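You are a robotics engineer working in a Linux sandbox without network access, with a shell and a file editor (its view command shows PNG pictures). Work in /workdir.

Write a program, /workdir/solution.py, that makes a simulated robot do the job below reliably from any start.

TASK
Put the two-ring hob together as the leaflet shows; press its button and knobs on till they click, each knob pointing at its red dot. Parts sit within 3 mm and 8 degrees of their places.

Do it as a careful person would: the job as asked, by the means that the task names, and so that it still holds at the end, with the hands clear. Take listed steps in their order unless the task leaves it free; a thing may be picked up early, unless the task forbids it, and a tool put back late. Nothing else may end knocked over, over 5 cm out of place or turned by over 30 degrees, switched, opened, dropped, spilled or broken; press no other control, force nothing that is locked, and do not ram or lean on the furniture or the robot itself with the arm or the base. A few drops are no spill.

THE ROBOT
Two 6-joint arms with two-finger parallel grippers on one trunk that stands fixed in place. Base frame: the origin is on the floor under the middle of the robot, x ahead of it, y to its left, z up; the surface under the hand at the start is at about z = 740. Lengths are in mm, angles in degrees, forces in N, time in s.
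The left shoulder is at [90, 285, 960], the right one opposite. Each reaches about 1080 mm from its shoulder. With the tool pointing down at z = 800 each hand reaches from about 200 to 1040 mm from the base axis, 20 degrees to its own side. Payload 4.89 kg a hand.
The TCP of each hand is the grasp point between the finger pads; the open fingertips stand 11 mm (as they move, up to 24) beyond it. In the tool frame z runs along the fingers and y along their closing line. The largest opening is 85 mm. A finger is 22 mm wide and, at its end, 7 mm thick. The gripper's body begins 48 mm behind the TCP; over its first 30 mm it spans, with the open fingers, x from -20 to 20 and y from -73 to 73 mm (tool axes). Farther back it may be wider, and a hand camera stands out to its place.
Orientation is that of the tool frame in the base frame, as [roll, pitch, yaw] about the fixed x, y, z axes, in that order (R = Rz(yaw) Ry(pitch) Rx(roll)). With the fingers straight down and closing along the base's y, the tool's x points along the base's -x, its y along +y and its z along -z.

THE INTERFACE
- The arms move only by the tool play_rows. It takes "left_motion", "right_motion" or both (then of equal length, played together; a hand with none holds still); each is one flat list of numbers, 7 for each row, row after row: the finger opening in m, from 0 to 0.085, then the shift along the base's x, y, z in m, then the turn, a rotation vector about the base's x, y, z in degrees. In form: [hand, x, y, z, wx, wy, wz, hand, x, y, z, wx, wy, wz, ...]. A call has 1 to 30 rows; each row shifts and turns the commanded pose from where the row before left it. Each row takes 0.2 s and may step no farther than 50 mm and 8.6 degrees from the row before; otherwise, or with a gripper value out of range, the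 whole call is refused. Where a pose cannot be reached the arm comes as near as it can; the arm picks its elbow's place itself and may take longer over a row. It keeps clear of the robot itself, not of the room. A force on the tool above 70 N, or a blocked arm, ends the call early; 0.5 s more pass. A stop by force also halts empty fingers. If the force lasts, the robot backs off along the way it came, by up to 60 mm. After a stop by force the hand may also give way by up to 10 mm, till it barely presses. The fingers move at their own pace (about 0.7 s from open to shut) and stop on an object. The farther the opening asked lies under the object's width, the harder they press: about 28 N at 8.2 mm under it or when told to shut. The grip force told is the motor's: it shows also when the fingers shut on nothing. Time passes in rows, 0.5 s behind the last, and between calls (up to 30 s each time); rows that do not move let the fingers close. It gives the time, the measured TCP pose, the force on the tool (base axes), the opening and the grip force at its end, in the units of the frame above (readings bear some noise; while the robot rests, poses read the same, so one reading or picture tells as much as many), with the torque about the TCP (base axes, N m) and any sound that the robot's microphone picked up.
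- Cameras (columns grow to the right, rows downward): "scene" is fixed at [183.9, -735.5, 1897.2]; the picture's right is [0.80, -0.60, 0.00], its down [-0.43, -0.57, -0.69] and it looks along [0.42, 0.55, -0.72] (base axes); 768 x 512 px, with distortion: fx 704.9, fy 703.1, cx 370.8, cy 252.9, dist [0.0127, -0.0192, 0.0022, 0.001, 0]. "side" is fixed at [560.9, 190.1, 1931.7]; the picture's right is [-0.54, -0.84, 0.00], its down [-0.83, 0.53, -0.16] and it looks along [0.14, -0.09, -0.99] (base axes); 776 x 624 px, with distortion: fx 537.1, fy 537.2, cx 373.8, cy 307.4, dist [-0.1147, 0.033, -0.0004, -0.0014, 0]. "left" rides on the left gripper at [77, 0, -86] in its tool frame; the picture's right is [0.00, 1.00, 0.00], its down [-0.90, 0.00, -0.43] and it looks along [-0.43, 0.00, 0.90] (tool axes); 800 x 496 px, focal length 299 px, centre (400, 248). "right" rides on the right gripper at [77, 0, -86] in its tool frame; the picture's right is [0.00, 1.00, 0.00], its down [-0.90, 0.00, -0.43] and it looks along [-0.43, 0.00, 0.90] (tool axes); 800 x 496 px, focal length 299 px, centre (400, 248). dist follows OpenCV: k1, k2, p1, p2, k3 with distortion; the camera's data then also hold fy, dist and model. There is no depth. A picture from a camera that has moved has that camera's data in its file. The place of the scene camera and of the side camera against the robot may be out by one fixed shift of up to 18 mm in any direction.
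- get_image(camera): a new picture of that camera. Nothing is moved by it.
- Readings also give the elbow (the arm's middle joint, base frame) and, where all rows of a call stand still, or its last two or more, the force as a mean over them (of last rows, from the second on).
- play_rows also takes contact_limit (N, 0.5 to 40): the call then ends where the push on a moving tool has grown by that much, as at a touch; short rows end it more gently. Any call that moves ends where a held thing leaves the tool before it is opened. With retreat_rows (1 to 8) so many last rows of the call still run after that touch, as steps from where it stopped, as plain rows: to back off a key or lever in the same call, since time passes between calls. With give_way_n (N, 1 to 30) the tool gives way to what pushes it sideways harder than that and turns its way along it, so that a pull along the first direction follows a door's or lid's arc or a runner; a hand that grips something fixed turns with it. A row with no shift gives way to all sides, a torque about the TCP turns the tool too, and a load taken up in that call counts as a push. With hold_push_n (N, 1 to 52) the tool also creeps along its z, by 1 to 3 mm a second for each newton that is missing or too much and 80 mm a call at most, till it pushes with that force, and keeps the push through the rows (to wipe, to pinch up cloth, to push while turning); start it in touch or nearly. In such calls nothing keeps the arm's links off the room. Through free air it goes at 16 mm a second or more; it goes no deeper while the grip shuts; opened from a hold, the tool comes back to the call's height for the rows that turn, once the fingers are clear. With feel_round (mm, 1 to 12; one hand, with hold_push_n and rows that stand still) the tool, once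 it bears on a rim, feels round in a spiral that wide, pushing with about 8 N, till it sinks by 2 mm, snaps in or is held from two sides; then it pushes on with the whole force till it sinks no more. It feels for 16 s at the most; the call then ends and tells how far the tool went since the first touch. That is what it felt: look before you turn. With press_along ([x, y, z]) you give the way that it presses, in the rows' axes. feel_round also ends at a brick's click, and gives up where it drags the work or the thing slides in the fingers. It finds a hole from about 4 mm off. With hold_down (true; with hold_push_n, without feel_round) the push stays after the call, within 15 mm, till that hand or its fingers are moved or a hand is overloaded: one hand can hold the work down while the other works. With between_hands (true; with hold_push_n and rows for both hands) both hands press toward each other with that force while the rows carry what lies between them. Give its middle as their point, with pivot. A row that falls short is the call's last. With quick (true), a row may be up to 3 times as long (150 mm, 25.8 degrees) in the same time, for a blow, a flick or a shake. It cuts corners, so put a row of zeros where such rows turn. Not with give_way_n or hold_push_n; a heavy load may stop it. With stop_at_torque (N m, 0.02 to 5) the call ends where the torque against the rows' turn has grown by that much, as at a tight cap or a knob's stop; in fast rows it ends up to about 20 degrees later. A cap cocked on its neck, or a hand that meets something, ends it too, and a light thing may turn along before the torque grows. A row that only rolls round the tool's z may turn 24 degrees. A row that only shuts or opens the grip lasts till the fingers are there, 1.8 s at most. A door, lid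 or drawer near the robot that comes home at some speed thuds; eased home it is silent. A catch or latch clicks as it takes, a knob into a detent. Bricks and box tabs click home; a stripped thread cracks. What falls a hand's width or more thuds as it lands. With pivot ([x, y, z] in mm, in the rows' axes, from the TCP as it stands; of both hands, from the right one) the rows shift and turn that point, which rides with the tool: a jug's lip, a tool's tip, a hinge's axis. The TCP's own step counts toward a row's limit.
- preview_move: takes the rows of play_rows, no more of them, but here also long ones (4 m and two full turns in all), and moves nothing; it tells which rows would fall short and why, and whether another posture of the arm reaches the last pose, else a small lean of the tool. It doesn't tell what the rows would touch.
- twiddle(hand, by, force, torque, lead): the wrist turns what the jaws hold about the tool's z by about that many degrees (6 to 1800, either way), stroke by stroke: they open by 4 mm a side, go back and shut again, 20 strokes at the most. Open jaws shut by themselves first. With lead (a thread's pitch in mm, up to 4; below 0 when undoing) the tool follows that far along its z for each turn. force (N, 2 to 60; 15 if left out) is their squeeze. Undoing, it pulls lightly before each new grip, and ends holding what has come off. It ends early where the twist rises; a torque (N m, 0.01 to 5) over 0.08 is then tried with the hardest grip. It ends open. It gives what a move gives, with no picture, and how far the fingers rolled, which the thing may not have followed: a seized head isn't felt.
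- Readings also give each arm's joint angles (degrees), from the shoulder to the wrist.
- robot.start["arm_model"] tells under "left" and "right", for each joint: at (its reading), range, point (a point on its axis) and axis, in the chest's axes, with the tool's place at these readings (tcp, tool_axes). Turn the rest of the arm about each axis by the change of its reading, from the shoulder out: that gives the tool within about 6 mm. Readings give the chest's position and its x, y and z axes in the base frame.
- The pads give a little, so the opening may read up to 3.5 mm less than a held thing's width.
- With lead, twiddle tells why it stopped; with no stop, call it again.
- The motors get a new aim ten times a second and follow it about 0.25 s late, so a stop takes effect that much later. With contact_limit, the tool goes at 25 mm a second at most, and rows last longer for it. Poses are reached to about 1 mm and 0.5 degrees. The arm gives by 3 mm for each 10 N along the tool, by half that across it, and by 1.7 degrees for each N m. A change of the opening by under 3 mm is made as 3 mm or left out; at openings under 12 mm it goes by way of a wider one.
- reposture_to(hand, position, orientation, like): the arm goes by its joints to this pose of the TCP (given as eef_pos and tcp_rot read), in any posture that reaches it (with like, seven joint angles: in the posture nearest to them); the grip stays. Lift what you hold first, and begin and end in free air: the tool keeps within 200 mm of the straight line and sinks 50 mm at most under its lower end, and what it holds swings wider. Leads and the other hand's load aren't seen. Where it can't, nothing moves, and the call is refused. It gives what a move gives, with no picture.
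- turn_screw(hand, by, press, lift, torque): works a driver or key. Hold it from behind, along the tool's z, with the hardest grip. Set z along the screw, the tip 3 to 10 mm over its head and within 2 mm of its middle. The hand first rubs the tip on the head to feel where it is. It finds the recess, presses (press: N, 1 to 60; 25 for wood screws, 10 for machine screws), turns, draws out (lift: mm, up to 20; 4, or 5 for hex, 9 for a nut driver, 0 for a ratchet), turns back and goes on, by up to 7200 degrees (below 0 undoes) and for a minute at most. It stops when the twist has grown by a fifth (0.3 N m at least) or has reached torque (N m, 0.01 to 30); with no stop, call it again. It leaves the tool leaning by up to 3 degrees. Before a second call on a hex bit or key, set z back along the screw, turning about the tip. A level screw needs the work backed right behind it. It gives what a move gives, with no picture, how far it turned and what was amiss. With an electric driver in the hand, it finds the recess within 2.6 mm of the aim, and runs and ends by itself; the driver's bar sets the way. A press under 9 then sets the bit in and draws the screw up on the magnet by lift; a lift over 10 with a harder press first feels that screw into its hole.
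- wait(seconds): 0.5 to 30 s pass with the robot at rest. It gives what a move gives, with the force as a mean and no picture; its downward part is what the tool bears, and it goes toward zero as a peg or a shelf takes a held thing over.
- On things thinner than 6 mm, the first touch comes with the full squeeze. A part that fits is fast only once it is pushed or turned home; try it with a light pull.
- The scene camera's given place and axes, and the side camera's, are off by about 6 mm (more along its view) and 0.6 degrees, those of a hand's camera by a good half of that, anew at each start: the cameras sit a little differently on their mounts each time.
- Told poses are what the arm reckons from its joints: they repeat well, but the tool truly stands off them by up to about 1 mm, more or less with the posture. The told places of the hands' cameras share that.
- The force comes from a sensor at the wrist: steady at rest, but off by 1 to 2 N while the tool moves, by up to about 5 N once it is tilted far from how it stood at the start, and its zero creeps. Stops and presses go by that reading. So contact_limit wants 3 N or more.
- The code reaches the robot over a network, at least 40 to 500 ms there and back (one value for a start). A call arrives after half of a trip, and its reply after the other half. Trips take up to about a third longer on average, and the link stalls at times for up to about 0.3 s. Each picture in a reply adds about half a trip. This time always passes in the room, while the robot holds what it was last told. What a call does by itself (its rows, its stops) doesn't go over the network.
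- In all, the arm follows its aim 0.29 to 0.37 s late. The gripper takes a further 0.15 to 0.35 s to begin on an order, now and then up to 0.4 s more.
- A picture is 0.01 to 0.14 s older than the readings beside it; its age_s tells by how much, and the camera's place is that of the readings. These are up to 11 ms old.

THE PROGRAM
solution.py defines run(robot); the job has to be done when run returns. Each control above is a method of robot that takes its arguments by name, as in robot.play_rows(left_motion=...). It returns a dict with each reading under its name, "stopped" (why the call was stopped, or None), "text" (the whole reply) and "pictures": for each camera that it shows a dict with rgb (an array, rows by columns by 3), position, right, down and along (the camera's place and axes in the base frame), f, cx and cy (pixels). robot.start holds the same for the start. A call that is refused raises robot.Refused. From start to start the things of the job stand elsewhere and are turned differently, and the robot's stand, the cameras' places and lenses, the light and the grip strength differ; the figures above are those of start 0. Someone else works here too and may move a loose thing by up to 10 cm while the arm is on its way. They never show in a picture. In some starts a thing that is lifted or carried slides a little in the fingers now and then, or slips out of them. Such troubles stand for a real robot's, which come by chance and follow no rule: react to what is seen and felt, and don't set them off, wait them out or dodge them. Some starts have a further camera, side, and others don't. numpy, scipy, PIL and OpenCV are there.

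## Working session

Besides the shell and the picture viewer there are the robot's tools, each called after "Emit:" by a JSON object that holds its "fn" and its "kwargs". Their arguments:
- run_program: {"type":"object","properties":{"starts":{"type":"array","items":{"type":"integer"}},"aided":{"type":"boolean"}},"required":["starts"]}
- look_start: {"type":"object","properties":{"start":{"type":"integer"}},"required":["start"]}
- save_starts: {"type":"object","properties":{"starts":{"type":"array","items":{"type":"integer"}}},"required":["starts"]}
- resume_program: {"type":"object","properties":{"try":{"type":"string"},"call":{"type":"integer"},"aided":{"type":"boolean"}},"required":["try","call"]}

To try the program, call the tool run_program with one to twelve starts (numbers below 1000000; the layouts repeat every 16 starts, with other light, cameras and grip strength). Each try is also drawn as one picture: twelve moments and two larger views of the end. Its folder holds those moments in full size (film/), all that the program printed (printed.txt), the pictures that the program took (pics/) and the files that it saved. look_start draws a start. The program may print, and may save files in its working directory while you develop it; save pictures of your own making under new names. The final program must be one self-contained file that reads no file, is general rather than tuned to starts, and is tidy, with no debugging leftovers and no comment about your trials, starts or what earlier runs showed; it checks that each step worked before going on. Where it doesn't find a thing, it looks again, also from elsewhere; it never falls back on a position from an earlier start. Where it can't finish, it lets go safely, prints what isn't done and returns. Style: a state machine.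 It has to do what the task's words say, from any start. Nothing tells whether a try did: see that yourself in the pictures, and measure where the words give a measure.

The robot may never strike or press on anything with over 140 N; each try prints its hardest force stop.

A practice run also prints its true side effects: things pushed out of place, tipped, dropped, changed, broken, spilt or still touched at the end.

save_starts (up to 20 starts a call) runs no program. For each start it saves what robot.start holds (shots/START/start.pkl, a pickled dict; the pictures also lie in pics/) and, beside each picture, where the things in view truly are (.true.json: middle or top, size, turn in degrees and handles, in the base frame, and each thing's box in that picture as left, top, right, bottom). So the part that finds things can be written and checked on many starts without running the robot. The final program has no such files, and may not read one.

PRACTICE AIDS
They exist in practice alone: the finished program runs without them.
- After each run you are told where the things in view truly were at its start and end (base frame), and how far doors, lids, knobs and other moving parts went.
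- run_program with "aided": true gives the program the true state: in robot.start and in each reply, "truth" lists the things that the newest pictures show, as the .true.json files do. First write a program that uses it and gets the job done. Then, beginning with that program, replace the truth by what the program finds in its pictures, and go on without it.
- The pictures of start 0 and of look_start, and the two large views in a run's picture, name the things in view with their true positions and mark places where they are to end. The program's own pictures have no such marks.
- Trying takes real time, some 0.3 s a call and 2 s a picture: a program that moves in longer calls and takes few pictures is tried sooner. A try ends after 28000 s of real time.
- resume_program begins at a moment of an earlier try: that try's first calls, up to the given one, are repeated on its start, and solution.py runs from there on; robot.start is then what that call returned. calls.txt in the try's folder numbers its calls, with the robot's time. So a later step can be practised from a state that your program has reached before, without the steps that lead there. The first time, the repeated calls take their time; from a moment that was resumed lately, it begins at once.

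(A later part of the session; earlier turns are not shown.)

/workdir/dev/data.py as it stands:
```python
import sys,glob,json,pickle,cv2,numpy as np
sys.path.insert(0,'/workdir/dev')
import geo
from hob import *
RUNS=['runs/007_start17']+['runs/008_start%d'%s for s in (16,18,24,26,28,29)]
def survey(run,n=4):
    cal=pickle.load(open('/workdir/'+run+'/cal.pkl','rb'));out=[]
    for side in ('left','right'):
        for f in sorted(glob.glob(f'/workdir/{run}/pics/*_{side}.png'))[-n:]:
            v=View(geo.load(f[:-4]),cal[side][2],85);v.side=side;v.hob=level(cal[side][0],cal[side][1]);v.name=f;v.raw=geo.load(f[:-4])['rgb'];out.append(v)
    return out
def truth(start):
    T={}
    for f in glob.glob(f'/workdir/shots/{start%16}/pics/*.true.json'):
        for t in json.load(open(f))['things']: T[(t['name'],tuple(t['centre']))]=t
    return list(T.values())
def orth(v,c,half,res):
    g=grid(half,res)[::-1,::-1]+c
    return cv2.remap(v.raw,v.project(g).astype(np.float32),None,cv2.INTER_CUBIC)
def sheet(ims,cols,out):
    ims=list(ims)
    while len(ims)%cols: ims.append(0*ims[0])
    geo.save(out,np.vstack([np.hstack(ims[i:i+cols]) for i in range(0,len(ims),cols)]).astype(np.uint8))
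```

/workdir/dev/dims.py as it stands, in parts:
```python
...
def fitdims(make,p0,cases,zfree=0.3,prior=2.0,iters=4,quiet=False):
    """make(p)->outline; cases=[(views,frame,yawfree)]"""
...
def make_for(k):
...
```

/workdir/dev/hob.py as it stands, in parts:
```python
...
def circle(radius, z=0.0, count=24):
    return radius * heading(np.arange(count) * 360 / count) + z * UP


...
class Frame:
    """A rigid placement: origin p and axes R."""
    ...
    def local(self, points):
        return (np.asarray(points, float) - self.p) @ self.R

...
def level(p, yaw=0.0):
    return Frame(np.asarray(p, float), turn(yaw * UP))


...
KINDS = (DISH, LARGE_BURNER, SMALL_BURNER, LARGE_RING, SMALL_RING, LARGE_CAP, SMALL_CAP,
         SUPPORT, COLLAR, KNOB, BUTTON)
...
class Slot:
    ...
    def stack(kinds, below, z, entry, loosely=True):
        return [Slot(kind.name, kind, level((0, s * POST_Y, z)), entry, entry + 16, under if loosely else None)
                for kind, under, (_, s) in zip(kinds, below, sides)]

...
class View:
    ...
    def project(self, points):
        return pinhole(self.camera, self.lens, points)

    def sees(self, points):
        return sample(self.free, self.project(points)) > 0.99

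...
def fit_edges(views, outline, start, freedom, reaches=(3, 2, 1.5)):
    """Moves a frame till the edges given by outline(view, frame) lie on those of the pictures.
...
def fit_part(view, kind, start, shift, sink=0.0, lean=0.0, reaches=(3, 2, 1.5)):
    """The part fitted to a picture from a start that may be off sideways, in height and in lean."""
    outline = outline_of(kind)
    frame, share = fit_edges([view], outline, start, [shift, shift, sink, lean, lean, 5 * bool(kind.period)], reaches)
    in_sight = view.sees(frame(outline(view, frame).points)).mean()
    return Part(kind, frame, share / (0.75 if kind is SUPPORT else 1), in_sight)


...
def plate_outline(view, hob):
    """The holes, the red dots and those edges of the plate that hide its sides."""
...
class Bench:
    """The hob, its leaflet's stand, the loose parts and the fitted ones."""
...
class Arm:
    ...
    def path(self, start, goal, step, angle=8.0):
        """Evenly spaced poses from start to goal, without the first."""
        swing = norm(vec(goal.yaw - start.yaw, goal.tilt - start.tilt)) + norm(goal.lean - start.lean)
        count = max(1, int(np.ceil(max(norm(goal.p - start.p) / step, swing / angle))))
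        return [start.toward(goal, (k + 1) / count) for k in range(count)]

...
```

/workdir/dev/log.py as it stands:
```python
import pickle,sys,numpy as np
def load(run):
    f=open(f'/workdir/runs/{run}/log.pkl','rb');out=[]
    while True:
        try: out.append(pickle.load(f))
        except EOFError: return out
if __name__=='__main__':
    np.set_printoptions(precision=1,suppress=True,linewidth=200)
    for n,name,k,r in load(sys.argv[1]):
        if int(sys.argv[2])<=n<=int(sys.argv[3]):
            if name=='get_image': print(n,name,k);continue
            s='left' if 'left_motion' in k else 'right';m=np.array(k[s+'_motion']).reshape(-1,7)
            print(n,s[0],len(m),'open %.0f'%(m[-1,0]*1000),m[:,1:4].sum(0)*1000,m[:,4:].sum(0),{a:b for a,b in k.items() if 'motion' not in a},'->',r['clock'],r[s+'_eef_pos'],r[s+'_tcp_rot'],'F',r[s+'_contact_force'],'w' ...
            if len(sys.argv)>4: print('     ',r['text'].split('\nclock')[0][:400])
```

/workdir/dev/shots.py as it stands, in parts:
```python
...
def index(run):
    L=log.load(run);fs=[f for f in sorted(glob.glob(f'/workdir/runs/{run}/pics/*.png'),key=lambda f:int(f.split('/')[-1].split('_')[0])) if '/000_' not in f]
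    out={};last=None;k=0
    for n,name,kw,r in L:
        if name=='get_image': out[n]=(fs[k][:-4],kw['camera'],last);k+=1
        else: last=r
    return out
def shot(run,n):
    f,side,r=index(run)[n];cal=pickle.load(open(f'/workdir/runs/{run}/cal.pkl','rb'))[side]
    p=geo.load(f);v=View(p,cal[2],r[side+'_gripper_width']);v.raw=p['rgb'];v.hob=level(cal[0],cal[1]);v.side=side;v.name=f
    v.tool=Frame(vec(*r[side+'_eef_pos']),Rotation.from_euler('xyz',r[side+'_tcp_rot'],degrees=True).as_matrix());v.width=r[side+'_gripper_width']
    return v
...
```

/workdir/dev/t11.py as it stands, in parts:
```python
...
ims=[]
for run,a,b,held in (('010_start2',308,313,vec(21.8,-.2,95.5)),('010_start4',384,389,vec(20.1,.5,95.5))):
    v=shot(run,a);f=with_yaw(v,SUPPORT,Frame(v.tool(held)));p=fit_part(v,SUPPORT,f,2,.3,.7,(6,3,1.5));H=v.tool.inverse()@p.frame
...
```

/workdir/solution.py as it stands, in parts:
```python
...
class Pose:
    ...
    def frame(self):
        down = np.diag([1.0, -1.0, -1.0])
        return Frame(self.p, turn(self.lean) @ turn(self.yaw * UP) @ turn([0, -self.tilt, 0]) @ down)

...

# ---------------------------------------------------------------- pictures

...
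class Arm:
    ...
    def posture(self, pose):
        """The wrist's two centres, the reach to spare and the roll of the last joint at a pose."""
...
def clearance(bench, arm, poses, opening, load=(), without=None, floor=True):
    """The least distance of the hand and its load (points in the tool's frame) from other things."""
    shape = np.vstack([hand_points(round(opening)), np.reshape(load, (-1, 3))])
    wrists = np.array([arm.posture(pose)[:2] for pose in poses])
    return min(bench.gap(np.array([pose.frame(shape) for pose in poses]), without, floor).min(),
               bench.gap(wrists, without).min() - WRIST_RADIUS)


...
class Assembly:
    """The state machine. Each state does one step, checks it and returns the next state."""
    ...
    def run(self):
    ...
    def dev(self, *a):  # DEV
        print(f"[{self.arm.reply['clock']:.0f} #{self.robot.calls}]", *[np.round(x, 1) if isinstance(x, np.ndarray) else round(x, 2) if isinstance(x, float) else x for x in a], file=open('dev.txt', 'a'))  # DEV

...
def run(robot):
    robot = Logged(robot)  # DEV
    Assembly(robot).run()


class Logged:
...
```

View /workdir/v/a.png

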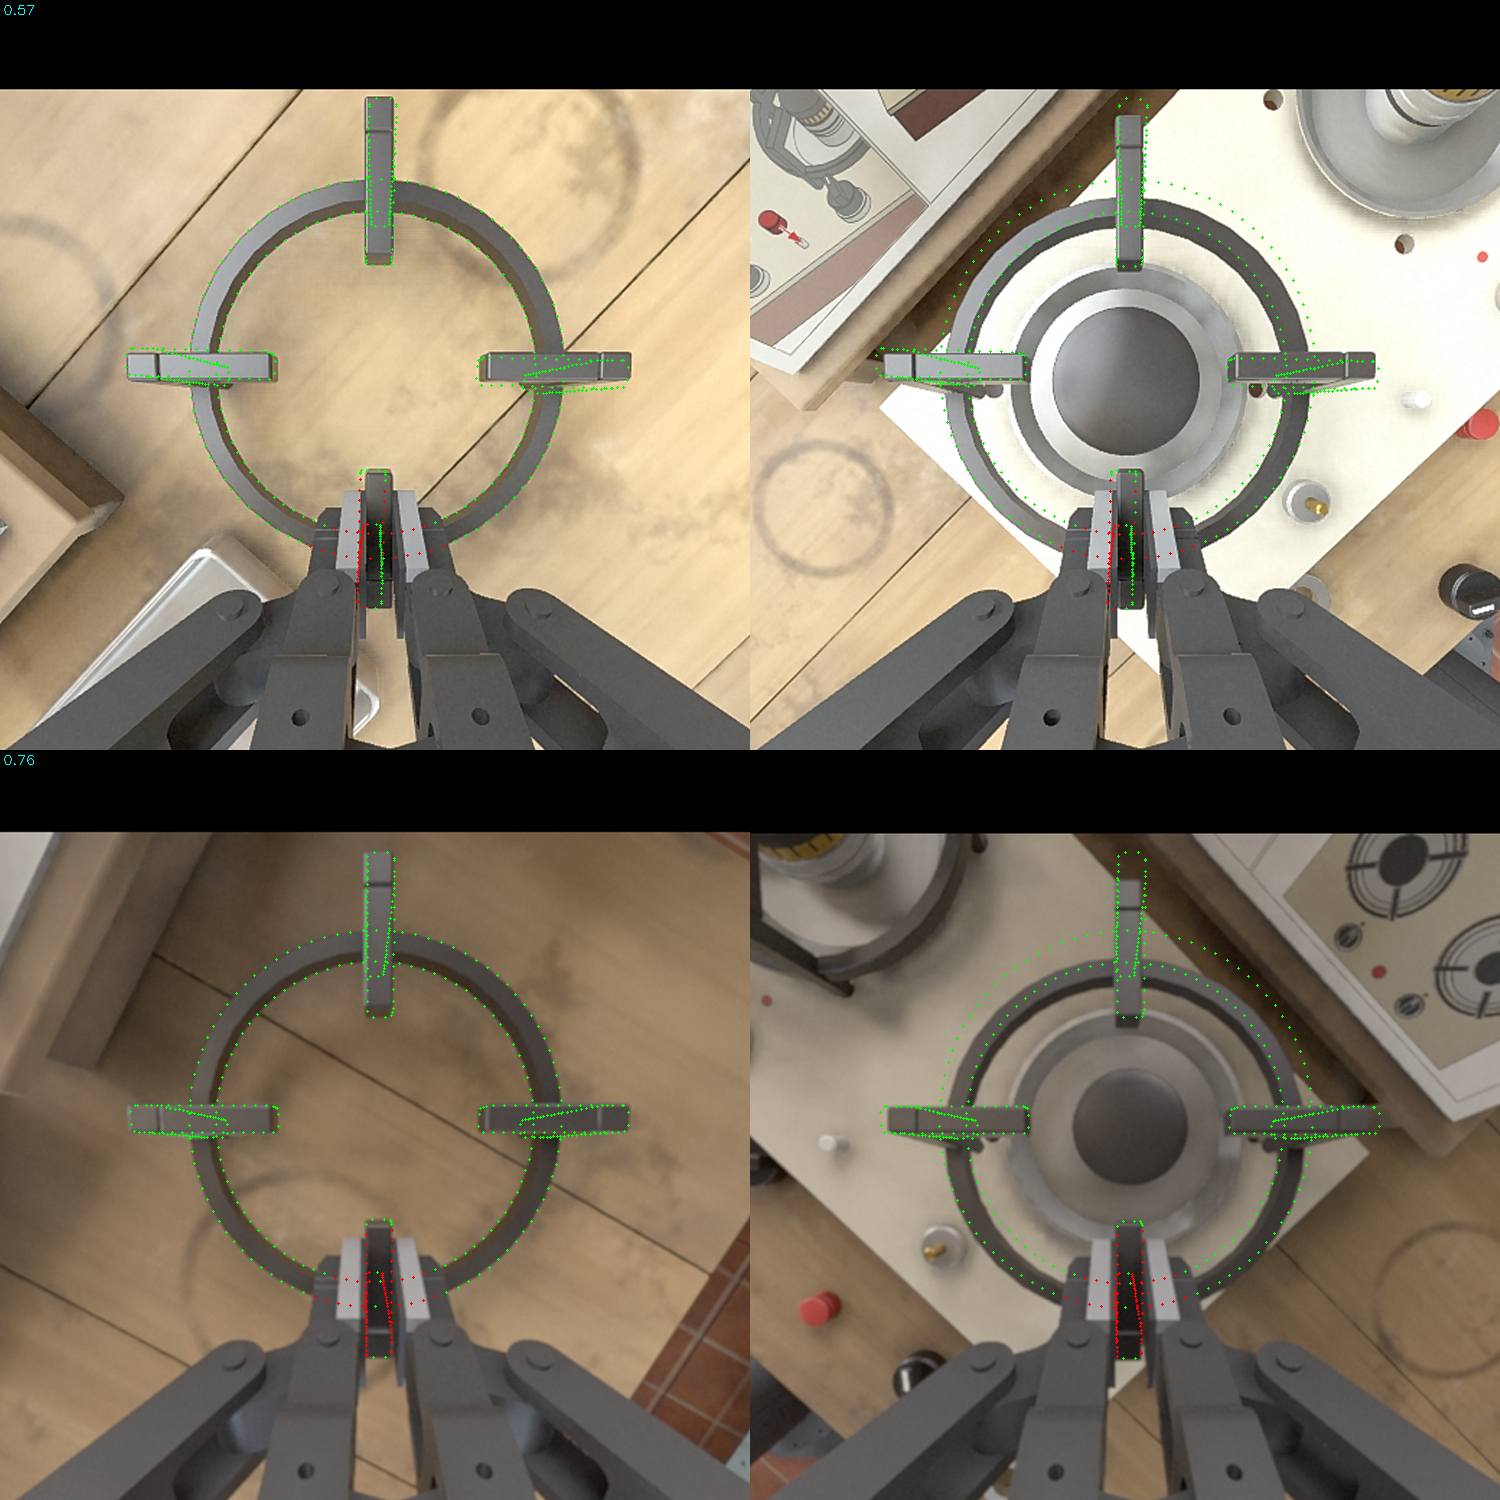

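```bash
cd /workdir && python3 dev/log.py 010_start1 144 155; grep -A9 "small burner" runs/010_start1/dev.txt | head -9; echo; python3 dev/log.py 010_start4 113 124; grep -A8 "large burner" runs/010_start4/dev.txt;echo; python3 dev/log.py 010_start0 476 484 t | cut -c1-420; python3 - <<'E'
import sys;sys.path.insert(0,'dev')
import log
for n,name,k,r in log.load('010_start4'):
    if n==121: print(r)
E
```

```text
144 l 1 open 0 [  0.    0.6 -14.3] [-0.3 -0.1  0.1] {} -> 259.1 [934.7, -86.9, 885.1] [179.8, -28.1, -40.0] F [0.1, -0.8, -1.1] w 44.0  
145 get_image {'camera': 'left'}
146 l 1 open 0 [-1.8 -0.5  0. ] [ 0.7 -0.3 -0. ] {} -> 260.5 [932.4, -87.6, 885.3] [-179.4, -28.2, -40.3] F [-0.2, -0.6, -1.3] w 44.0  
147 l 3 open 0 [  0.5   0.2 -11. ] [ 0.2  0.2 -0.1] {'contact_limit': 4.0} -> 262.0 [932.4, -87.6, 874.2] [-179.3, -27.5, -40.4] F [-0.1, -0.9, -0.2] w 44.0  
148 l 1 open 0 [ 0.5  0.2 -0.9] [-0.3 -0.3 -0. ] {} -> 263.1 [933.7, -86.9, 872.8] [-179.4, -28.2, -40.3] F [-0.3, -0.8, -0.8] w 44.0  
149 l 1 open 0 [-0.8 -0.5  0.5] [ 0.2  0.2 -0.1] {} -> 264.2 [932.4, -87.3, 874.0] [-179.4, -28.2, -40.3] F [-0.2, -0.8, -0.9] w 44.0  
150 l 1 open 0 [ 0.5 -0.1 -0.7] [ 0.2  0.2 -0.1] {} -> 265.3 [932.7, -87.1, 872.7] [-179.3, -27.4, -40.9] F [-0.3, -0.6, -0.8] w 44.0  
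151 l 1 open 0 [ 0.2 -0.3  0.6] [-0.4 -0.4  0.5] {} -> 266.5 [933.6, -88.5, 873.5] [-179.4, -28.1, -40.3] F [-0.1, -0.9, -0.7] w 44.0  
152 l 18 open 0 [ -0.7   1.1 -26.8] [ 0.1  0.1 -0.1] {'contact_limit': 4.0} -> 268.7 [933.2, -87.4, 866.6] [-179.4, -28.1, -40.3] F [-1.1, -0.4, -0.8] w 44.0 stopped in row 8 (left hand): the force on the tool changed  
153 l 1 open 56 [0. 0. 0.] [0. 0. 0.] {} -> 270.3 [933.2, -87.4, 866.8] [-179.4, -28.1, -40.3] F [0.0, -1.2, -0.8] w 56.0  
154 l 4 open 56 [ 0.  0. 50.] [ 0.1  0.1 -0.1] {} -> 272.9 [934.0, -87.6, 917.0] [-179.4, -28.1, -40.3] F [-0.1, -0.4, -0.9] w 56.0  
155 get_image {'camera': 'left'}
[226 #128] small burner left  yaw -60.0 -40.0 tilt 28 cost 4.4
[242 #135]    seen [-0.2  0.1  0. ] 0 0.89 1.0
[251 #140]    grip 44.0 moved [ 0.5 -0.2  0.3] 0.81 held [-13.5  -0.3  37.8] free [-0.1  0.4 -0.1] [-0.2  1.1  0. ] 0.86
[259 #145]    in hand [0.  0.1 0.3] [-0.7  0.3  0. ] 0.9 0.82 44.0
[259 #145]    hob [-0.4  0.   0.2] -0.01 0.69
[269 #152]    touch at [ 0.3  0.  11.9] [-1.1 -0.4 -0.8] True None
[273 #155]    hob [-2.3 -0.5 -0.4] 0.01 0.65
[273 #155]    placed [ 3.3 -0.8  7.2] [-2.3 -1.7  0. ] 19.78 0.47
[273 #155] large flame ring left  yaw -60.0 -50.0 tilt 10 cost 1.91

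113 r 12 open 0 [ 39.  341.4   0. ] [ 0.3 -0.2 20. ] {} -> 181.3 [888.3, 45.2, 882.9] [179.7, -20.4, 80.1] F [-1.2, -0.5, -0.8] w 55.2  
114 get_image {'camera': 'right'}
115 r 1 open 0 [-1.   1.5  0. ] [ 0.3  0.  -0. ] {} -> 183.3 [886.8, 47.4, 883.4] [179.9, -20.9, 80.0] F [-1.4, -1.1, -1.2] w 55.2  
116 r 3 open 0 [  0.5  -0.7 -11.5] [-0.2 -0.1  0. ] {'contact_limit': 4.0} -> 184.6 [886.7, 46.8, 871.7] [179.9, -20.9, 80.0] F [-2.3, -0.6, -0.6] w 55.2  
117 r 1 open 0 [ 0.6 -0.1 -0.8] [-0.2 -0.1  0. ] {} -> 185.6 [888.0, 46.9, 870.5] [179.7, -20.4, 80.1] F [-2.1, -1.0, -0.5] w 55.2  
118 r 1 open 0 [-0.7 -0.2  0.4] [ 0.3  0.  -0. ] {} -> 186.5 [887.0, 46.6, 871.6] [179.7, -20.4, 80.1] F [-1.6, -0.7, -0.7] w 55.2  
119 r 1 open 0 [ 0.3  0.1 -0.7] [ 0.3  0.  -0. ] {} -> 187.4 [887.0, 46.4, 870.3] [179.9, -20.9, 80.0] F [-1.8, -0.6, -0.5] w 55.2  
120 r 1 open 0 [0.3 0.3 0.6] [-0.2 -0.1  0. ] {} -> 188.4 [887.7, 46.9, 871.0] [179.9, -20.9, 80.0] F [-2.4, -0.9, -0.7] w 55.2  
121 r 18 open 0 [ -0.4  -0.2 -26.7] [-0.2 -0.1  0. ] {'contact_limit': 4.0} -> 190.5 [887.6, 46.7, 864.5] [179.8, -20.4, 80.1] F [-1.6, -0.7, -1.1] w 55.2 stopped in row 7 (right hand): the force on the tool changed 
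122 r 1 open 68 [0. 0. 0.] [0. 0. 0.] {} -> 191.8 [887.6, 46.7, 864.6] [179.7, -20.4, 80.1] F [-1.7, -0.9, -0.3] w 68.9  
123 r 4 open 68 [ 0.  0. 50.] [ 0.3  0.  -0. ] {} -> 193.3 [887.7, 46.8, 914.7] [179.9, -20.9, 80.1] F [-1.4, -0.9, -0.2] w 68.9  
124 get_image {'camera': 'right'}
[162 #102] large burner right  yaw 60.0 80.0 tilt 20 cost 1.83
[166 #105]    seen [-0.4 -0.3  0. ] 0 0.9 1.0
[174 #110]    grip 55.2 moved [1.2 0.2 0.4] 0.67 held [-8.9  0.2 37. ] free [-0.2 -0.5 -0.2] [-0.2  1.7  0. ] 0.7
[181 #114]    in hand [-0.3 -0.2 -0. ] [-0.3 -0.   0. ] 0.84 0.81 55.2
[181 #114]    hob [-0.3  0.4  0.1] 0.02 0.66
[190 #121]    touch at [ 0.3  0.  12.2] [-1.6 -0.7 -1.1] True None
[193 #124]    hob [-0.4  0.7  0.4] 0.01 0.69
[193 #124]    placed [ 0.2 -0.6 13.2] [-1.6  0.3  0. ] 20.08 0.35
[193 #124] small burner left  yaw -20.0 -50.0 tilt 28 cost 4.18

476 r 1 open 0 [-1.2 -2.2  0. ] [ 0.7 -0.1 -0.4] {} -> 793.6 [782.0, 33.2, 874.0] [-179.4, -9.3, -43.5] F [0.7, -0.1, -0.8] w 34.0  
      clock: 793.6
left_eef_pos: [479.4, 519.4, 1059.8]
left_tcp_rot: [179.7, 0.0, -120.0]
left_contact_force: [0.5, -0.4, -0.4]
left_wrist_torque: [0.04, 0.07, -0.01]
left_gripper_width: 44.5
left_grip_force: 0.0
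left_joint angles: [-31.3, -10.0, 0.0, 111.3, 101.1, 90.2, 28.7]
left_elbow: [-0.0, 375.9, 1378.9]
right_eef_pos: [782.0, 33.2, 874.0]
right_tcp_rot: [-179.4, -9.3, -43.5]
right_contact_force:
477 r 3 open 0 [ 1.   0.7 -8.1] [-0.1 -0.2  0.1] {'contact_limit': 4.0} -> 795.1 [782.8, 34.2, 866.2] [-179.0, -9.7, -43.1] F [0.9, -0.3, -0.5] w 34.0  
      clock: 795.1
left_eef_pos: [479.3, 519.3, 1059.9]
left_tcp_rot: [179.7, 0.0, -120.0]
left_contact_force: [0.3, -0.4, -0.4]
left_wrist_torque: [0.03, 0.05, -0.01]
left_gripper_width: 44.5
left_grip_force: 0.0
left_joint angles: [-31.3, -10.0, 0.0, 111.3, 101.1, 90.2, 28.7]
left_elbow: [-0.0, 375.9, 1378.9]
right_eef_pos: [782.8, 34.2, 866.2]
right_tcp_rot: [-179.0, -9.7, -43.1]
right_contact_force:
478 r 1 open 0 [ 0.2 -0.3 -1.3] [-0.1  0.3 -0.4] {} -> 796.1 [783.3, 34.2, 865.1] [-179.6, -9.7, -43.6] F [0.6, -0.2, -0.6] w 34.0  
      clock: 796.1
left_eef_pos: [479.4, 519.3, 1059.8]
left_tcp_rot: [179.7, 0.0, -120.0]
left_contact_force: [0.2, -0.2, -0.4]
left_wrist_torque: [0.02, 0.04, -0.01]
left_gripper_width: 44.5
left_grip_force: 0.2
left_joint angles: [-31.3, -10.0, 0.0, 111.3, 101.1, 90.2, 28.7]
left_elbow: [-0.0, 375.9, 1378.9]
right_eef_pos: [783.3, 34.2, 865.1]
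right_tcp_rot: [-179.6, -9.7, -43.6]
right_contact_force:
479 r 1 open 0 [-0.3 -0.3 -0.2] [ 0.3 -0.1  0.2] {} -> 797.1 [783.2, 34.1, 864.9] [-179.1, -9.6, -43.7] F [0.4, -0.5, -0.5] w 34.0  
      clock: 797.1
left_eef_pos: [479.4, 519.3, 1059.9]
left_tcp_rot: [179.7, 0.0, -120.0]
left_contact_force: [0.0, -0.5, -0.4]
left_wrist_torque: [0.06, 0.01, 0.0]
left_gripper_width: 44.5
left_grip_force: 0.1
left_joint angles: [-31.3, -10.0, 0.0, 111.3, 101.1, 90.2, 28.7]
left_elbow: [-0.0, 375.9, 1378.9]
right_eef_pos: [783.2, 34.1, 864.9]
right_tcp_rot: [-179.1, -9.6, -43.7]
right_contact_force: [
480 r 17 open 0 [ -0.2  -0.2 -25. ] [-0.1  0.2  0.2] {'contact_limit': 4.0} -> 799.0 [782.9, 33.8, 860.3] [-179.1, -9.6, -43.1] F [0.5, -0.3, 0.5] w 34.0 stopped in row 6 (right hand): the force on the tool changed 
      clock: 799.0
left_eef_pos: [479.4, 519.3, 1059.9]
left_tcp_rot: [179.7, 0.0, -120.0]
left_contact_force: [0.5, -0.4, -0.5]
left_wrist_torque: [0.04, 0.09, -0.01]
left_gripper_width: 44.5
left_grip_force: 0.1
left_joint angles: [-31.3, -10.0, 0.0, 111.3, 101.1, 90.2, 28.7]
left_elbow: [-0.0, 375.9, 1378.9]
right_eef_pos: [782.9, 33.8, 860.3]
right_tcp_rot: [-179.1, -9.6, -43.1]
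right_contact_force:
481 r 4 open 0 [0. 0. 0.] [0. 0. 0.] {'hold_push_n': 25, 'press_along': [0, 0, -1]} -> 800.7 [782.9, 33.8, 847.6] [-179.2, -9.5, -43.1] F [-1.6, -0.9, 4.1] w 34.0  
      clock: 800.7
left_eef_pos: [479.1, 519.3, 1060.0]
left_tcp_rot: [179.8, 0.0, -120.0]
left_contact_force: [0.6, -0.7, -0.2]
left_mean force: [0.22, -0.61, -0.39]
left_wrist_torque: [0.09, 0.11, 0.0]
left_gripper_width: 44.5
left_grip_force: 0.1
left_joint angles: [-31.3, -10.0, 0.0, 111.3, 101.1, 90.2, 28.7]
left_elbow: [-0.0, 375.9, 1378.9]
right_eef_pos: [782.9, 33.8, 847.6]
right_tcp_rot: [-179.
482 r 1 open 44 [0. 0. 0.] [0. 0. 0.] {} -> 802.5 [782.9, 33.8, 847.7] [-179.2, -9.5, -43.1] F [0.4, -0.4, -0.6] w 44.0  
      clock: 802.5
left_eef_pos: [479.4, 519.3, 1059.9]
left_tcp_rot: [179.7, 0.0, -120.0]
left_contact_force: [0.2, -1.2, -0.2]
left_mean force: [0.36, -1.05, -0.24]
left_wrist_torque: [0.15, 0.05, 0.0]
left_gripper_width: 44.5
left_grip_force: 0.0
left_joint angles: [-31.3, -10.0, 0.0, 111.3, 101.1, 90.2, 28.7]
left_elbow: [-0.0, 375.9, 1378.9]
right_eef_pos: [782.9, 33.8, 847.7]
right_tcp_rot: [-179.
483 r 4 open 44 [ 0.  0. 50.] [-0.1  0.1 -0.3] {} -> 804.1 [782.7, 33.7, 895.3] [-179.6, -9.6, -43.6] F [0.9, -0.4, -0.8] w 44.0  
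      clock: 804.1
left_eef_pos: [479.4, 519.3, 1059.8]
left_tcp_rot: [179.7, 0.0, -120.0]
left_contact_force: [0.1, -0.9, -0.1]
left_wrist_torque: [0.12, 0.03, 0.0]
left_gripper_width: 44.5
left_grip_force: 0.1
left_joint angles: [-31.3, -10.0, 0.0, 111.3, 101.1, 90.2, 28.7]
left_elbow: [-0.0, 375.9, 1378.9]
right_eef_pos: [782.7, 33.7, 895.3]
right_tcp_rot: [-179.6, -9.6, -43.6]
right_contact_force: [
484 get_image {'camera': 'right'}
{'stopped': "stopped in row 7 (right hand): the force on the tool changed by as much as was asked; the commanded pose now lies on the row's line, as far along as the tool got", 'text': "clock: 190.5\nleft_eef_pos: [480.2, 520.3, 1060.1]\nleft_tcp_rot: [179.7, 0.1, -120.0]\nleft_contact_force: [-0.2, -0.1, 0.4]\nleft_wrist_torque: [0.02, -0.04, 0.0]\nleft_gripper_width: 54.0\nleft_grip_force: 0.2\nleft_joint angles: [-31.3, -9.9, 0.0, 111.1, 101.1, 90.3, 28.7]\nleft_elbow: [1.1, 376.0, 1379.0]\nright_eef_pos: [887.6, 46.7, 864.5]\nright_tcp_rot: [179.8, -20.4, 80.1]\nright_contact_force: [-1.6, -0.7, -1.1]\nright_wrist_torque: [0.1, -0.25, -0.05]\nright_gripper_width: 55.2\nright_grip_force: 33.6\nright_joint angles: [16.7, 69.8, 0.0, 24.9, 104.4, 72.0, 118.2]\nright_elbow: [439.9, -299.0, 1107.0]\nright joints allow a turn about the tool's z of: [50.0, -290.0]\nchest position: [0.1, -0.1, 959.9]\nchest axes: [[1.0, 0.0, -0.0001], [0.0, 1.0, 0.0], [0.0001, 0.0, 1.0]]\nstopped in row 7 (right hand): the force on the tool changed by as much as was asked; the commanded pose now lies on the row's line, as far along as the tool got", 'clock': 190.5, 'left_eef_pos': [480.2, 520.3, 1060.1], 'left_tcp_rot': [179.7, 0.1, -120.0], 'left_contact_force': [-0.2, -0.1, 0.4], 'left_wrist_torque': [0.02, -0.04, 0.0], 'left_gripper_width': 54.0, 'left_grip_force':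 0.2, 'left_joint angles': [-31.3, -9.9, 0.0, 111.1, 101.1, 90.3, 28.7], 'left_elbow': [1.1, 376.0, 1379.0], 'right_eef_pos': [887.6, 46.7, 864.5], 'right_tcp_rot': [179.8, -20.4, 80.1], 'right_contact_force': [-1.6, -0.7, -1.1], 'right_wrist_torque': [0.1, -0.25, -0.05], 'right_gripper_width': 55.2, 'right_grip_force': 33.6, 'right_joint angles': [16.7, 69.8, 0.0, 24.9, 104.4, 72.0, 118.2], 'right_elbow': [439.9, -299.0, 1107.0], "right joints allow a turn about the tool's z of": [50.0, -290.0], 'chest position': [0.1, -0.1, 959.9], 'chest axes': [[1.0, 0.0, -0.0001], [0.0, 1.0, 0.0], [0.0001, 0.0, 1.0]], 'stopped in row 7 (right hand)': "the force on the tool changed by as much as was asked; the commanded pose now lies on the row's line, as far along as the tool got"}
```

```bash
cd /workdir && ls shots; cat > dev/replay.py <<'E'
"""replay(run, stop): re-runs the run's own solution.py on its logged replies; returns (module, assembly) at call number stop."""
import importlib.util,os,sys,pickle,tempfile,numpy as np
sys.path.insert(0,'/workdir/dev')
import geo,log,glob
class Stop(BaseException): pass
class Fake:
    class Refused(Exception): pass
    def __init__(s,run,stop):
        s.L=log.load(run);s.k=0;s.stop=stop;s.pk=0
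        s.fs=[f for f in sorted(glob.glob(f'/workdir/runs/{run}/pics/*.png'),key=lambda f:int(f.split('/')[-1].split('_')[0])) if '/000_' not in f]
        cal=pickle.load(open(f'/workdir/runs/{run}/cal.pkl','rb'))
        s.start=cal['start'] if 'start' in cal else pickle.load(open(f'/workdir/shots/{run.split("start")[1]}/start.pkl','rb'))
    def __getattr__(s,name):
        def call(**k):
            if s.k>=min(s.stop,len(s.L)): raise Stop
            n,nm,kw,r=s.L[s.k];s.k+=1
            assert nm==name,(n,nm,name)
            r=dict(r)
            if name=='get_image': r['pictures']={k['camera']:geo.load(s.fs[s.pk][:-4])};s.pk+=1
            return r
        return call
def load(run,source=None):
    spec=importlib.util.spec_from_file_location('sol',source or f'/workdir/runs/{run}/solution.py');m=importlib.util.module_from_spec(spec);sys.modules['sol']=m;spec.loader.exec_module(m);return m
def replay(run,stop,m=None):
    m=m or load(run);cwd=os.getcwd();os.chdir(tempfile.mkdtemp())
    a=m.Assembly(m.Logged(Fake(run,stop)))
    try: a.run()
    except Stop: pass
    os.chdir(cwd);return m,a
E
cat > dev/t12.py <<'E'
from replay import *
m=load('010_start2');old=m.route
def route(bench,arm,goal,load=(),without=None):
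    r=old(bench,arm,goal,load,without)
    if r is None:
        print(arm.pose,goal,len(load),arm.posture(arm.pose)[2:],arm.posture(goal)[2:],[m.clearance(bench,arm,[p],max(arm.opening,arm.width),load,without) for p in (arm.pose,goal)])
        print([(p.kind.name,p.frame.p) for p in bench.loose]); print(bench.hob.p)
    return r
m.route=route
m,a=replay('010_start2',249,m)
E
cd dev; time python3 t12.py; grep -B12 -A3 TROUBLE ../runs/010_start2/dev.txt; grep -h "pushed" ../runs/010*/dev.txt; python3 - <<'E'
import glob,re,collections,numpy as np
D=collections.defaultdict(list)
for f in glob.glob('/workdir/runs/010*/dev.txt'):
    for l in open(f):
        r=l.split('] ',1)[1]
        if ' yaw ' in r: cur=re.sub(r'^(left|right) ','',re.split(r' (left|right) ',r)[0])+(' STAGE' if 'STAGE' in r else '')
        if 'touch at' in r: D[cur].append(float(re.findall(r'-?\d+\.?\d*',r)[2]))
for k,v in D.items(): print(k,sorted(v))
E
```

```text
0
1
10
11
12
13
14
15
2
3
4
5
6
7
8
9
Pose(p=array([ 646.9, -146.5,  817.7]), yaw=30.0, tilt=0, lean=array([0., 0., 0.])) Pose(p=array([ 887.80617646, -139.34457583,  893.78840229]), yaw=-20.310727556094776, tilt=0.04823677449705694, lean=array([-0.21199985,  0.07846625, -0.        ])) 56 (274.54432585854977, 163.04835505370738) (33.080537511109924, 210.28622315813766) [49.75852333256046, 14.868870936307667]
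[('pan support', array([964.39970256, 356.71539921, 739.85529202])), ('knob collar', array([707.58324977,  65.19408789, 740.0110617 ])), ('knob', array([631.03550808, -20.42630576, 740.0110617 ])), ('knob collar', array([ 667.71499861, -326.6069485 ,  740.0110617 ])), ('pan support', array([ 889.67180103, -448.42218686,  740.0110617 ])), ('knob', array([ 700.91889459, -227.29877496,  740.0110617 ])), ('button', array([713.09386523, -97.11774525, 740.0110617 ])), ('small cap', array([ 646.316576  , -145.75557761,  740.0110617 ]))]
[889.09912318 -45.55804157 810.0110617 ]
small cap: the right arm has no free way
[336 #204]    hob [-0.6 -0.1 -0.2] 0.0 0.68
[343 #208]    touch at [ 0.5  0.4 -0.7] [1.3 1.  1.8] True None
[346 #211]    hob [-0.8  0.2 -0.1] -0.02 0.69
[346 #211]    placed [ 0.6  0.1 -0.9] [-0.2  1.2  0. ] 20.13 0.96
[346 #211] small cap left STAGE yaw -60.0 -100.0 tilt 0 cost 0.03
[360 #218]    seen [-0.6  0.   0. ] 0 0.96 1.0
[368 #223]    grip 45.5 moved [-0.1 -0.5  0. ] 0.94 held [-0.2 -0.1 23.1] free [ 0.2 -0.1 -0.2] [ 0.3 -0.9  0. ] 0.97
[376 #227]    in hand [-0.1  0.2 -0.1] [-0.  -0.1  0. ] 1.0 0.68 45.5
[385 #234]    touch at [-0.6  0.9  0. ] [ 0.2 -0.2  1.6] True None
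[388 #237] small cap right  yaw 30.0 20.0 tilt 0 cost 1.71
[400 #242]    seen [-0.1 -2.1  0.4] 0 1.0 1.0
[408 #247]    grip 45.1 moved [0.1 1.  0. ] 1.0 held [ 0.6  1.  27.8] free [-0.3 -0.   0.4] [-0.   0.4  0. ] 1.0
[410 #248] TROUBLE the right arm has no free way
[454 #274] small cap right  yaw 30.0 20.0 tilt 0 cost 1.7
[467 #279]    seen [-0.1 -1.3  0.2] 0 0.98 1.0
[475 #284]    grip 45.1 moved [-0.1  0.9  0. ] 1.0 held [-0.2  0.7 28.2] free [-0.4 -0.   0.4] [ 0.2  0.8 -0. ] 1.0
[757 #456]    pushed [ 0.5  0.2 -1.4] [-3.2  1.3 18.9] snap
[801 #481]    pushed [-0.1 -0.1 -0.3] [-1.6 -0.9  4.1] None
[840 #504]    pushed [ 0.6  0.4 -2.1] [-3.2  2.4 20. ] snap
[726 #410]    pushed [-0.4  0.  -0.1] [-3.5  1.9  8.9] snap
[771 #436]    pushed [0.1 0.3 0.1] [-3.6 -1.4 19.4] snap
[815 #464]    pushed [-0.1 -0.2 -0.5] [-5.8  2.9 22.2] snap
[681 #415]    pushed [0.1 0.1 0.3] [-5.2  3.5 23. ] snap
[719 #438]    pushed [-0.2 -0.3  0. ] [-1.8 -1.5  8.8] snap
[757 #461]    pushed [ 0.3  0.3 -2. ] [-3.6  2.8 21.1] snap
[638 #368]    pushed [0.  0.2 0.8] [-3.   1.9 15.2] snap
[685 #394]    pushed [ 0.4 -0.4  0.5] [-5.2 -3.8 22.8] snap
[722 #417]    pushed [ 0.2 -0.1 -0.3] [-5.5  2.8 24. ] snap
[747 #464]    pushed [-0.2 -0.3 -0. ] [-3.5  0.2 18.2] snap
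[786 #487]    pushed [ 0.1  0.2 -1.3] [-4.3 -1.2 19.6] snap
[824 #513]    pushed [ 0.1 -0.4 -2.7] [-4.3  1.1 19.3] snap
[641 #354]    pushed [-0.2  0.5  0. ] [-3.   4.3  8.2] snap
[687 #376]    pushed [-0.3 -0.1  0.3] [-6.3 -2.1 22.9] snap
[729 #400]    pushed [ 0.  -0.2  0.3] [-6.4  3.4 23.8] snap
drip dish [-0.9, -0.8, -0.8, -0.7, -0.6, -0.6, -0.6, -0.5, -0.4, -0.4, -0.4, 0.1]
large burner [-0.5, -0.1, 0.1, 0.4, 0.4, 12.2]
small burner [-0.5, -0.4, 0.1, 0.1, 0.2, 11.9]
large flame ring [-0.3, -0.1, 0.1, 0.3, 0.4, 0.5]
small flame ring [-0.8, -0.4, -0.3, -0.2, 0.1, 5.2]
large cap [-0.7, -0.4, -0.4, -0.3, -0.2, -0.0]
small cap [-0.7, -0.3, -0.2, -0.1, 0.0, 0.1]
pan support [-0.3, -0.0, -0.0, 0.0, 0.1, 0.1, 0.2, 0.3, 0.4, 0.6, 4.4, 15.8]
knob collar [0.0, -0.0, -0.0, 0.1, 0.3, 0.3, 0.5, 0.6, 0.6, 0.6, 0.7, 1.0]
knob [1.6, 1.8, 1.9, 2.0, 2.1, 11.3, 11.9, 11.9, 12.0, 12.1, 12.4, 12.4]
igniter button [0.8, 0.8, 0.9, 1.0, 1.0, 1.7]
small cap STAGE [0.0]
large cap STAGE [-0.5]
real	0m34.172s
user	0m31.531s
sys	0m1.414s
```

```bash
cd /workdir/dev && cat > collect.py <<'E'
"""collect.py RUN... : saves (stage, kind, call, start frame, fitted frame, hob) of every close fit to runs/RUN/fits.pkl"""
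from replay import *
import inspect
for run in sys.argv[1:]:
    m=load(run);old=m.fit_part;out=[];fake=Fake(run,10**6)
    def fit(view,kind,start,*a,**k):
        r=old(view,kind,start,*a,**k);st=inspect.stack()[1].function
        if st in('grasp','align','release') and not(out and out[-1][2]==fake.k):
            out.append((st,kind.name,fake.k,(start.p,start.R),(r.frame.p,r.frame.R),r.share,A.slot.name if A.plan.slot else None))
        return r
    m.fit_part=fit
    oo=m.Bench.observe
    def obs(self,view,c,reach):
        r=oo(self,view,c,reach)
        if inspect.stack()[1].function=='approach':
            f=A.plan.part.frame;out.append(('approach',A.slot.kind.name,fake.k,(f.p,f.R),(f.p,f.R),0,A.slot.name))
        return r
    m.Bench.observe=obs
    cwd=os.getcwd();os.chdir(tempfile.mkdtemp());A=m.Assembly(m.Logged(fake))
    try: A.run()
    except Stop: pass
    os.chdir(cwd);pickle.dump(out,open(f'/workdir/runs/{run}/fits.pkl','wb'));print(run,len(out))
E
(python3 collect.py 010_start0 010_start1 010_start2 & python3 collect.py 010_start3 010_start4 010_start5; wait) 2>&1 | grep -v "^[a-z].*: " ; cat dims.py
```

```text
The hob is put together.
010_start3 61
The hob is put together.
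010_start4 64
The hob is put together.
010_start5 60
The hob is put together.
010_start0 67
The hob is put together.
010_start1 61
The hob is put together.
010_start2 66
from data import *
import hob as H
from dataclasses import replace
def fitdims(make,p0,cases,zfree=0.3,prior=2.0,iters=4,quiet=False):
    """make(p)->outline; cases=[(views,frame,yawfree)]"""
    p=np.array(p0,float);n=len(p);frames=[c[1] for c in cases]
    for it in range(iters):
        o=make(p);A=np.eye(n)/prior**2;b=(np.array(p0)-p)/prior**2;sh=[]
        for i,(vs,f0,yf) in enumerate(cases):
            fr=np.array([3,3,zfree,1e-6,1e-6,5*yf+1e-6])
            f,s=fit_edges(vs,o,Frame(np.r_[frames[i].p[:2],f0.p[2]],frames[i].R),fr);frames[i]=f;sh.append(s)
            J=[];M=[]
            for v in vs:
                e=o(v,f);k=v.sees(f(e.points))
                if k.sum()<6: continue
                uv,nr=e.in_picture(v,f);off,fd=trace(v,uv,nr,e.polarity,3 if it<2 else 2);k&=fd
                cols=[]
                for j in range(n):
                    q=p.copy();q[j]+=1e-4;e2=make(q)(v,f)
                    cols.append(((v.project(f(e2.points))-uv)*nr).sum(1)*1e4 if len(e2)==len(e) else np.zeros(len(e)))
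                pts=f(e.points);S=np.stack([((v.project(pts+0.1*a)-uv)*nr).sum(1)*10 for a in np.eye(3)],1)
                S=np.hstack([S,np.radians(np.cross(pts-f.p,S))])*fr
                j=np.hstack([np.array(cols).T,S]);k&=abs(j[:,:n]).max(1)<10
                J.append(j[k]);M.append(off[k])
            if not J: continue
            J=np.vstack(J);M=np.concatenate(M);w=1/(1+(M/(1.5 if it<2 else .7))**2)**2
            N=(J.T*w)@J;g=(J.T*w)@M;N[n:,n:]+=np.eye(6)*10;K=N[:n,n:]@np.linalg.inv(N[n:,n:])
            A+=N[:n,:n]-K@N[n:,:n];b+=g[:n]-K@g[n:]
        p=p+np.linalg.solve(A,b)
    print('   ',np.round(p,2),'sd',np.round(np.sqrt(np.diag(np.linalg.inv(A)))*.4,2),'share',np.round(np.percentile(sh,[0,50]),2),len(cases))
    return p
def make_for(k):
    if k is SUPPORT:
        def make(p):
            rims=((p[0],p[2],p[3]),(-p[1],p[2],p[3]));bar=(vec(p[4],-p[5],p[6]),vec(p[8],p[5],p[7]));leg=(vec(p[9],-p[5],9),vec(p[8],p[5],p[7]))
            def o(v,f):
                e=f.local(v.camera.p);P=[wall_edges(e,*r,1) for r in rims]+[box_edges(e,b,y,1) for b in (bar,leg) for y in (0,90,180,270)];return sum(P[1:],P[0])
            return o
        return make,[69.3,63.1,29.1,23.1,29.7,3.1,62.2,69.7,69.2,63.1]
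    if k.finish in('black','red'):
        def make(p):
            def o(v,f):
                e=f.local(v.camera.p);P=wall_edges(e,p[0],p[1],p[2],int(k.finish=='black'))
                if k is KNOB: P=P+box_edges(e,(vec(p[3],-p[5],27.9),vec(p[4],p[5],28)),0,-1)
                return P
            return o
        return make,[k.rims[0][0]-.1,k.rims[0][1],k.rims[0][2]]+([2.4,15.5,1.6] if k is KNOB else [])
    def make(p):
        def o(v,f):
            P=[wall_edges(f.local(v.camera.p),r,z,z,0) for r,z in p.reshape(-1,2)];return sum(P[1:],P[0])
        return o
    return make,[x for r in k.rims for x in (r[0]-.1,r[1])]
```

```bash
cd /workdir/dev && cat > t13.py <<'E'
from shots import *
from dims import fitdims,make_for
K={k.name:k for k in KINDS}
def cases(stages,runs=['010_start%d'%i for i in range(6)]):
    for run in runs:
        for st,name,n,s,f,share,slot in pickle.load(open(f'../runs/{run}/fits.pkl','rb')):
            if st in stages: yield run,st,K[name],n,Frame(*s),Frame(*f),share,slot
if __name__=='__main__':
  C=list(cases(('approach','grasp')))
  for k in KINDS:
    for stage in ('approach','grasp'):
        cs=[]
        for run,st,kk,n,s,f,share,slot in C:
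            if kk is k and st==stage and f.tilt<3:
                v=shot(run,n);f=level(np.r_[f.p[:2],v.hob.p[2]-70],f.yaw)
                p=fit_part(v,k,f,3,0,0,(6,3,1.5))
                if p.share>.45: cs.append(([v],p.frame,bool(k.period)))
        make,p0=make_for(k);print(k.name,stage,np.round(p0,1));fitdims(make,p0,cs)
E
python3 t13.py
```

```text
drip dish approach [ 57.9   9.7 -47.5   2.   21.9  15.3 -18.3  15.5]
    [ 57.97   9.4  -47.37   1.3   21.97  15.32 -18.27  15.36] sd [0.07 0.19 0.06 0.2  0.03 0.19 0.02 0.19] share [0.88 0.95] 12
drip dish grasp [ 57.9   9.7 -47.5   2.   21.9  15.3 -18.3  15.5]
    [ 58.     9.4  -47.43   1.34  21.97  15.3  -18.33  15.28] sd [0.07 0.13 0.06 0.14 0.03 0.12 0.02 0.12] share [0.89 0.97] 12
large burner approach [ 28.5  26.6 -24.1  26.6]
    [ 28.92  25.8  -23.91  26.36] sd [0.07 0.38 0.06 0.38] share [0.84 0.93] 6
large burner grasp [ 28.5  26.6 -24.1  26.6]
    [ 29.09  25.74 -24.03  26.26] sd [0.07 0.26 0.05 0.26] share [0.75 0.89] 6
small burner approach [ 22.5  26.6 -18.1  26.6]
    [ 22.67  26.86 -17.93  26.14] sd [0.06 0.42 0.05 0.42] share [0.91 0.97] 6
small burner grasp [ 22.5  26.6 -18.1  26.6]
    [ 22.79  26.3  -18.08  25.84] sd [0.06 0.33 0.05 0.33] share [0.86 0.94] 6
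large flame ring approach [ 27.4  14.  -17.8  14. ]
    [ 27.43  14.02 -17.75  14.19] sd [0.05 0.29 0.04 0.29] share [0.84 0.94] 6
large flame ring grasp [ 27.4  14.  -17.8  14. ]
    [ 27.46  13.85 -17.9   13.79] sd [0.06 0.2  0.04 0.2 ] share [0.75 0.88] 6
small flame ring approach [ 21.4  14.  -11.8  14. ]
    [ 21.6   14.08 -11.76  14.02] sd [0.05 0.3  0.03 0.3 ] share [0.76 0.82] 6
small flame ring grasp [ 21.4  14.  -11.8  14. ]
    [ 21.42  13.91 -11.86  13.73] sd [0.05 0.22 0.03 0.22] share [0.86 0.91] 6
large cap approach [28.9 11.5  4.8]
    [28.83 11.79  5.3 ] sd [0.06 0.32 0.41] share [0.65 0.85] 9
large cap grasp [28.9 11.5  4.8]
    [28.7  11.95  4.01] sd [0.06 0.23 0.33] share [0.55 0.78] 7
small cap approach [22.9 11.5  4.8]
    [22.79 11.76  4.95] sd [0.05 0.26 0.29] share [0.76 0.96] 9
small cap grasp [22.9 11.5  4.8]
    [22.76 11.73  4.46] sd [0.06 0.19 0.24] share [0.64 0.91] 8
pan support approach [69.3 63.1 29.1 23.1 29.7  3.1 62.2 69.7 69.2 63.1]
    [69.35 62.16 29.57 21.1  30.46  3.7  59.24 70.52 69.85 60.41] sd [0.13 0.12 0.38 0.4  0.06 0.01 0.37 0.28 0.12 0.09] share [0.51 0.63] 11
pan support grasp [69.3 63.1 29.1 23.1 29.7  3.1 62.2 69.7 69.2 63.1]
    [69.54 62.29 29.52 20.98 29.97  3.38 61.11 70.   69.9  61.82] sd [0.14 0.13 0.31 0.33 0.07 0.01 0.28 0.22 0.14 0.12] share [0.5  0.53] 11
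knob collar approach [ 19.7   9.  -11.4   9. ]
    [ 19.94   8.51 -11.31   9.36] sd [0.03 0.21 0.02 0.2 ] share [0.82 0.98] 12
knob collar grasp [ 19.7   9.  -11.4   9. ]
    [ 19.46   9.04 -11.41   9.04] sd [0.03 0.14 0.02 0.14] share [0.81 0.88] 12
knob approach [16.9 14.   0.6  2.4 15.5  1.6]
    [16.86 14.17  0.09  2.4  15.5   1.46] sd [0.03 0.15 0.19 0.8  0.8  0.02] share [0.65 0.89] 12
knob grasp [16.9 14.   0.6  2.4 15.5  1.6]
    [17.   13.81  0.23  2.4  15.5   1.4 ] sd [0.05 0.11 0.17 0.8  0.8  0.02] share [0.6  0.79] 12
button approach [ 9.5 14.2  0. ]
    [ 9.79 14.04  0.17] sd [0.05 0.29 0.33] share [0.88 0.94] 6
button grasp [ 9.5 14.2  0. ]
    [ 9.89 13.97  0.39] sd [0.12 0.24 0.31] share [0.94 1.  ] 6
```

```bash
cd /workdir/dev && cat > t14.py <<'E'
from shots import *
ims=[]
for run,n in (('010_start1',155),('010_start2',348),('010_start3',270),('010_start1',341)):
    v=shot(run,n);f,s=fit_edges([v],plate_outline,v.hob,[1.2,1.2,.7,0,0,.15],(5,3,1.5));print(v.hob.local(f.p),s)
    im=cv2.resize(v.raw,None,fx=1.25,fy=1.25,interpolation=cv2.INTER_CUBIC)
    for g,c in ((v.hob,(0,200,0)),(f,(255,0,255))):
        P=g(plate_outline(v,g).points)
        for q in v.project(P[v.sees(P)])*1.25+.125: cv2.circle(im,(int(round(q[0])),int(round(q[1]))),1,c,-1)
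    ims.append(im)
sheet(ims,2,'../v/a.png')
E
python3 t14.py
```

```text
[-2.34 -0.51 -0.43] 0.6521739130434783
[-1.93  0.07  0.18] 0.3283582089552239
[-1.72 -0.15 -0.08] 0.3424657534246575
[-1.91 -0.39 -0.17] 0.34814814814814815
```

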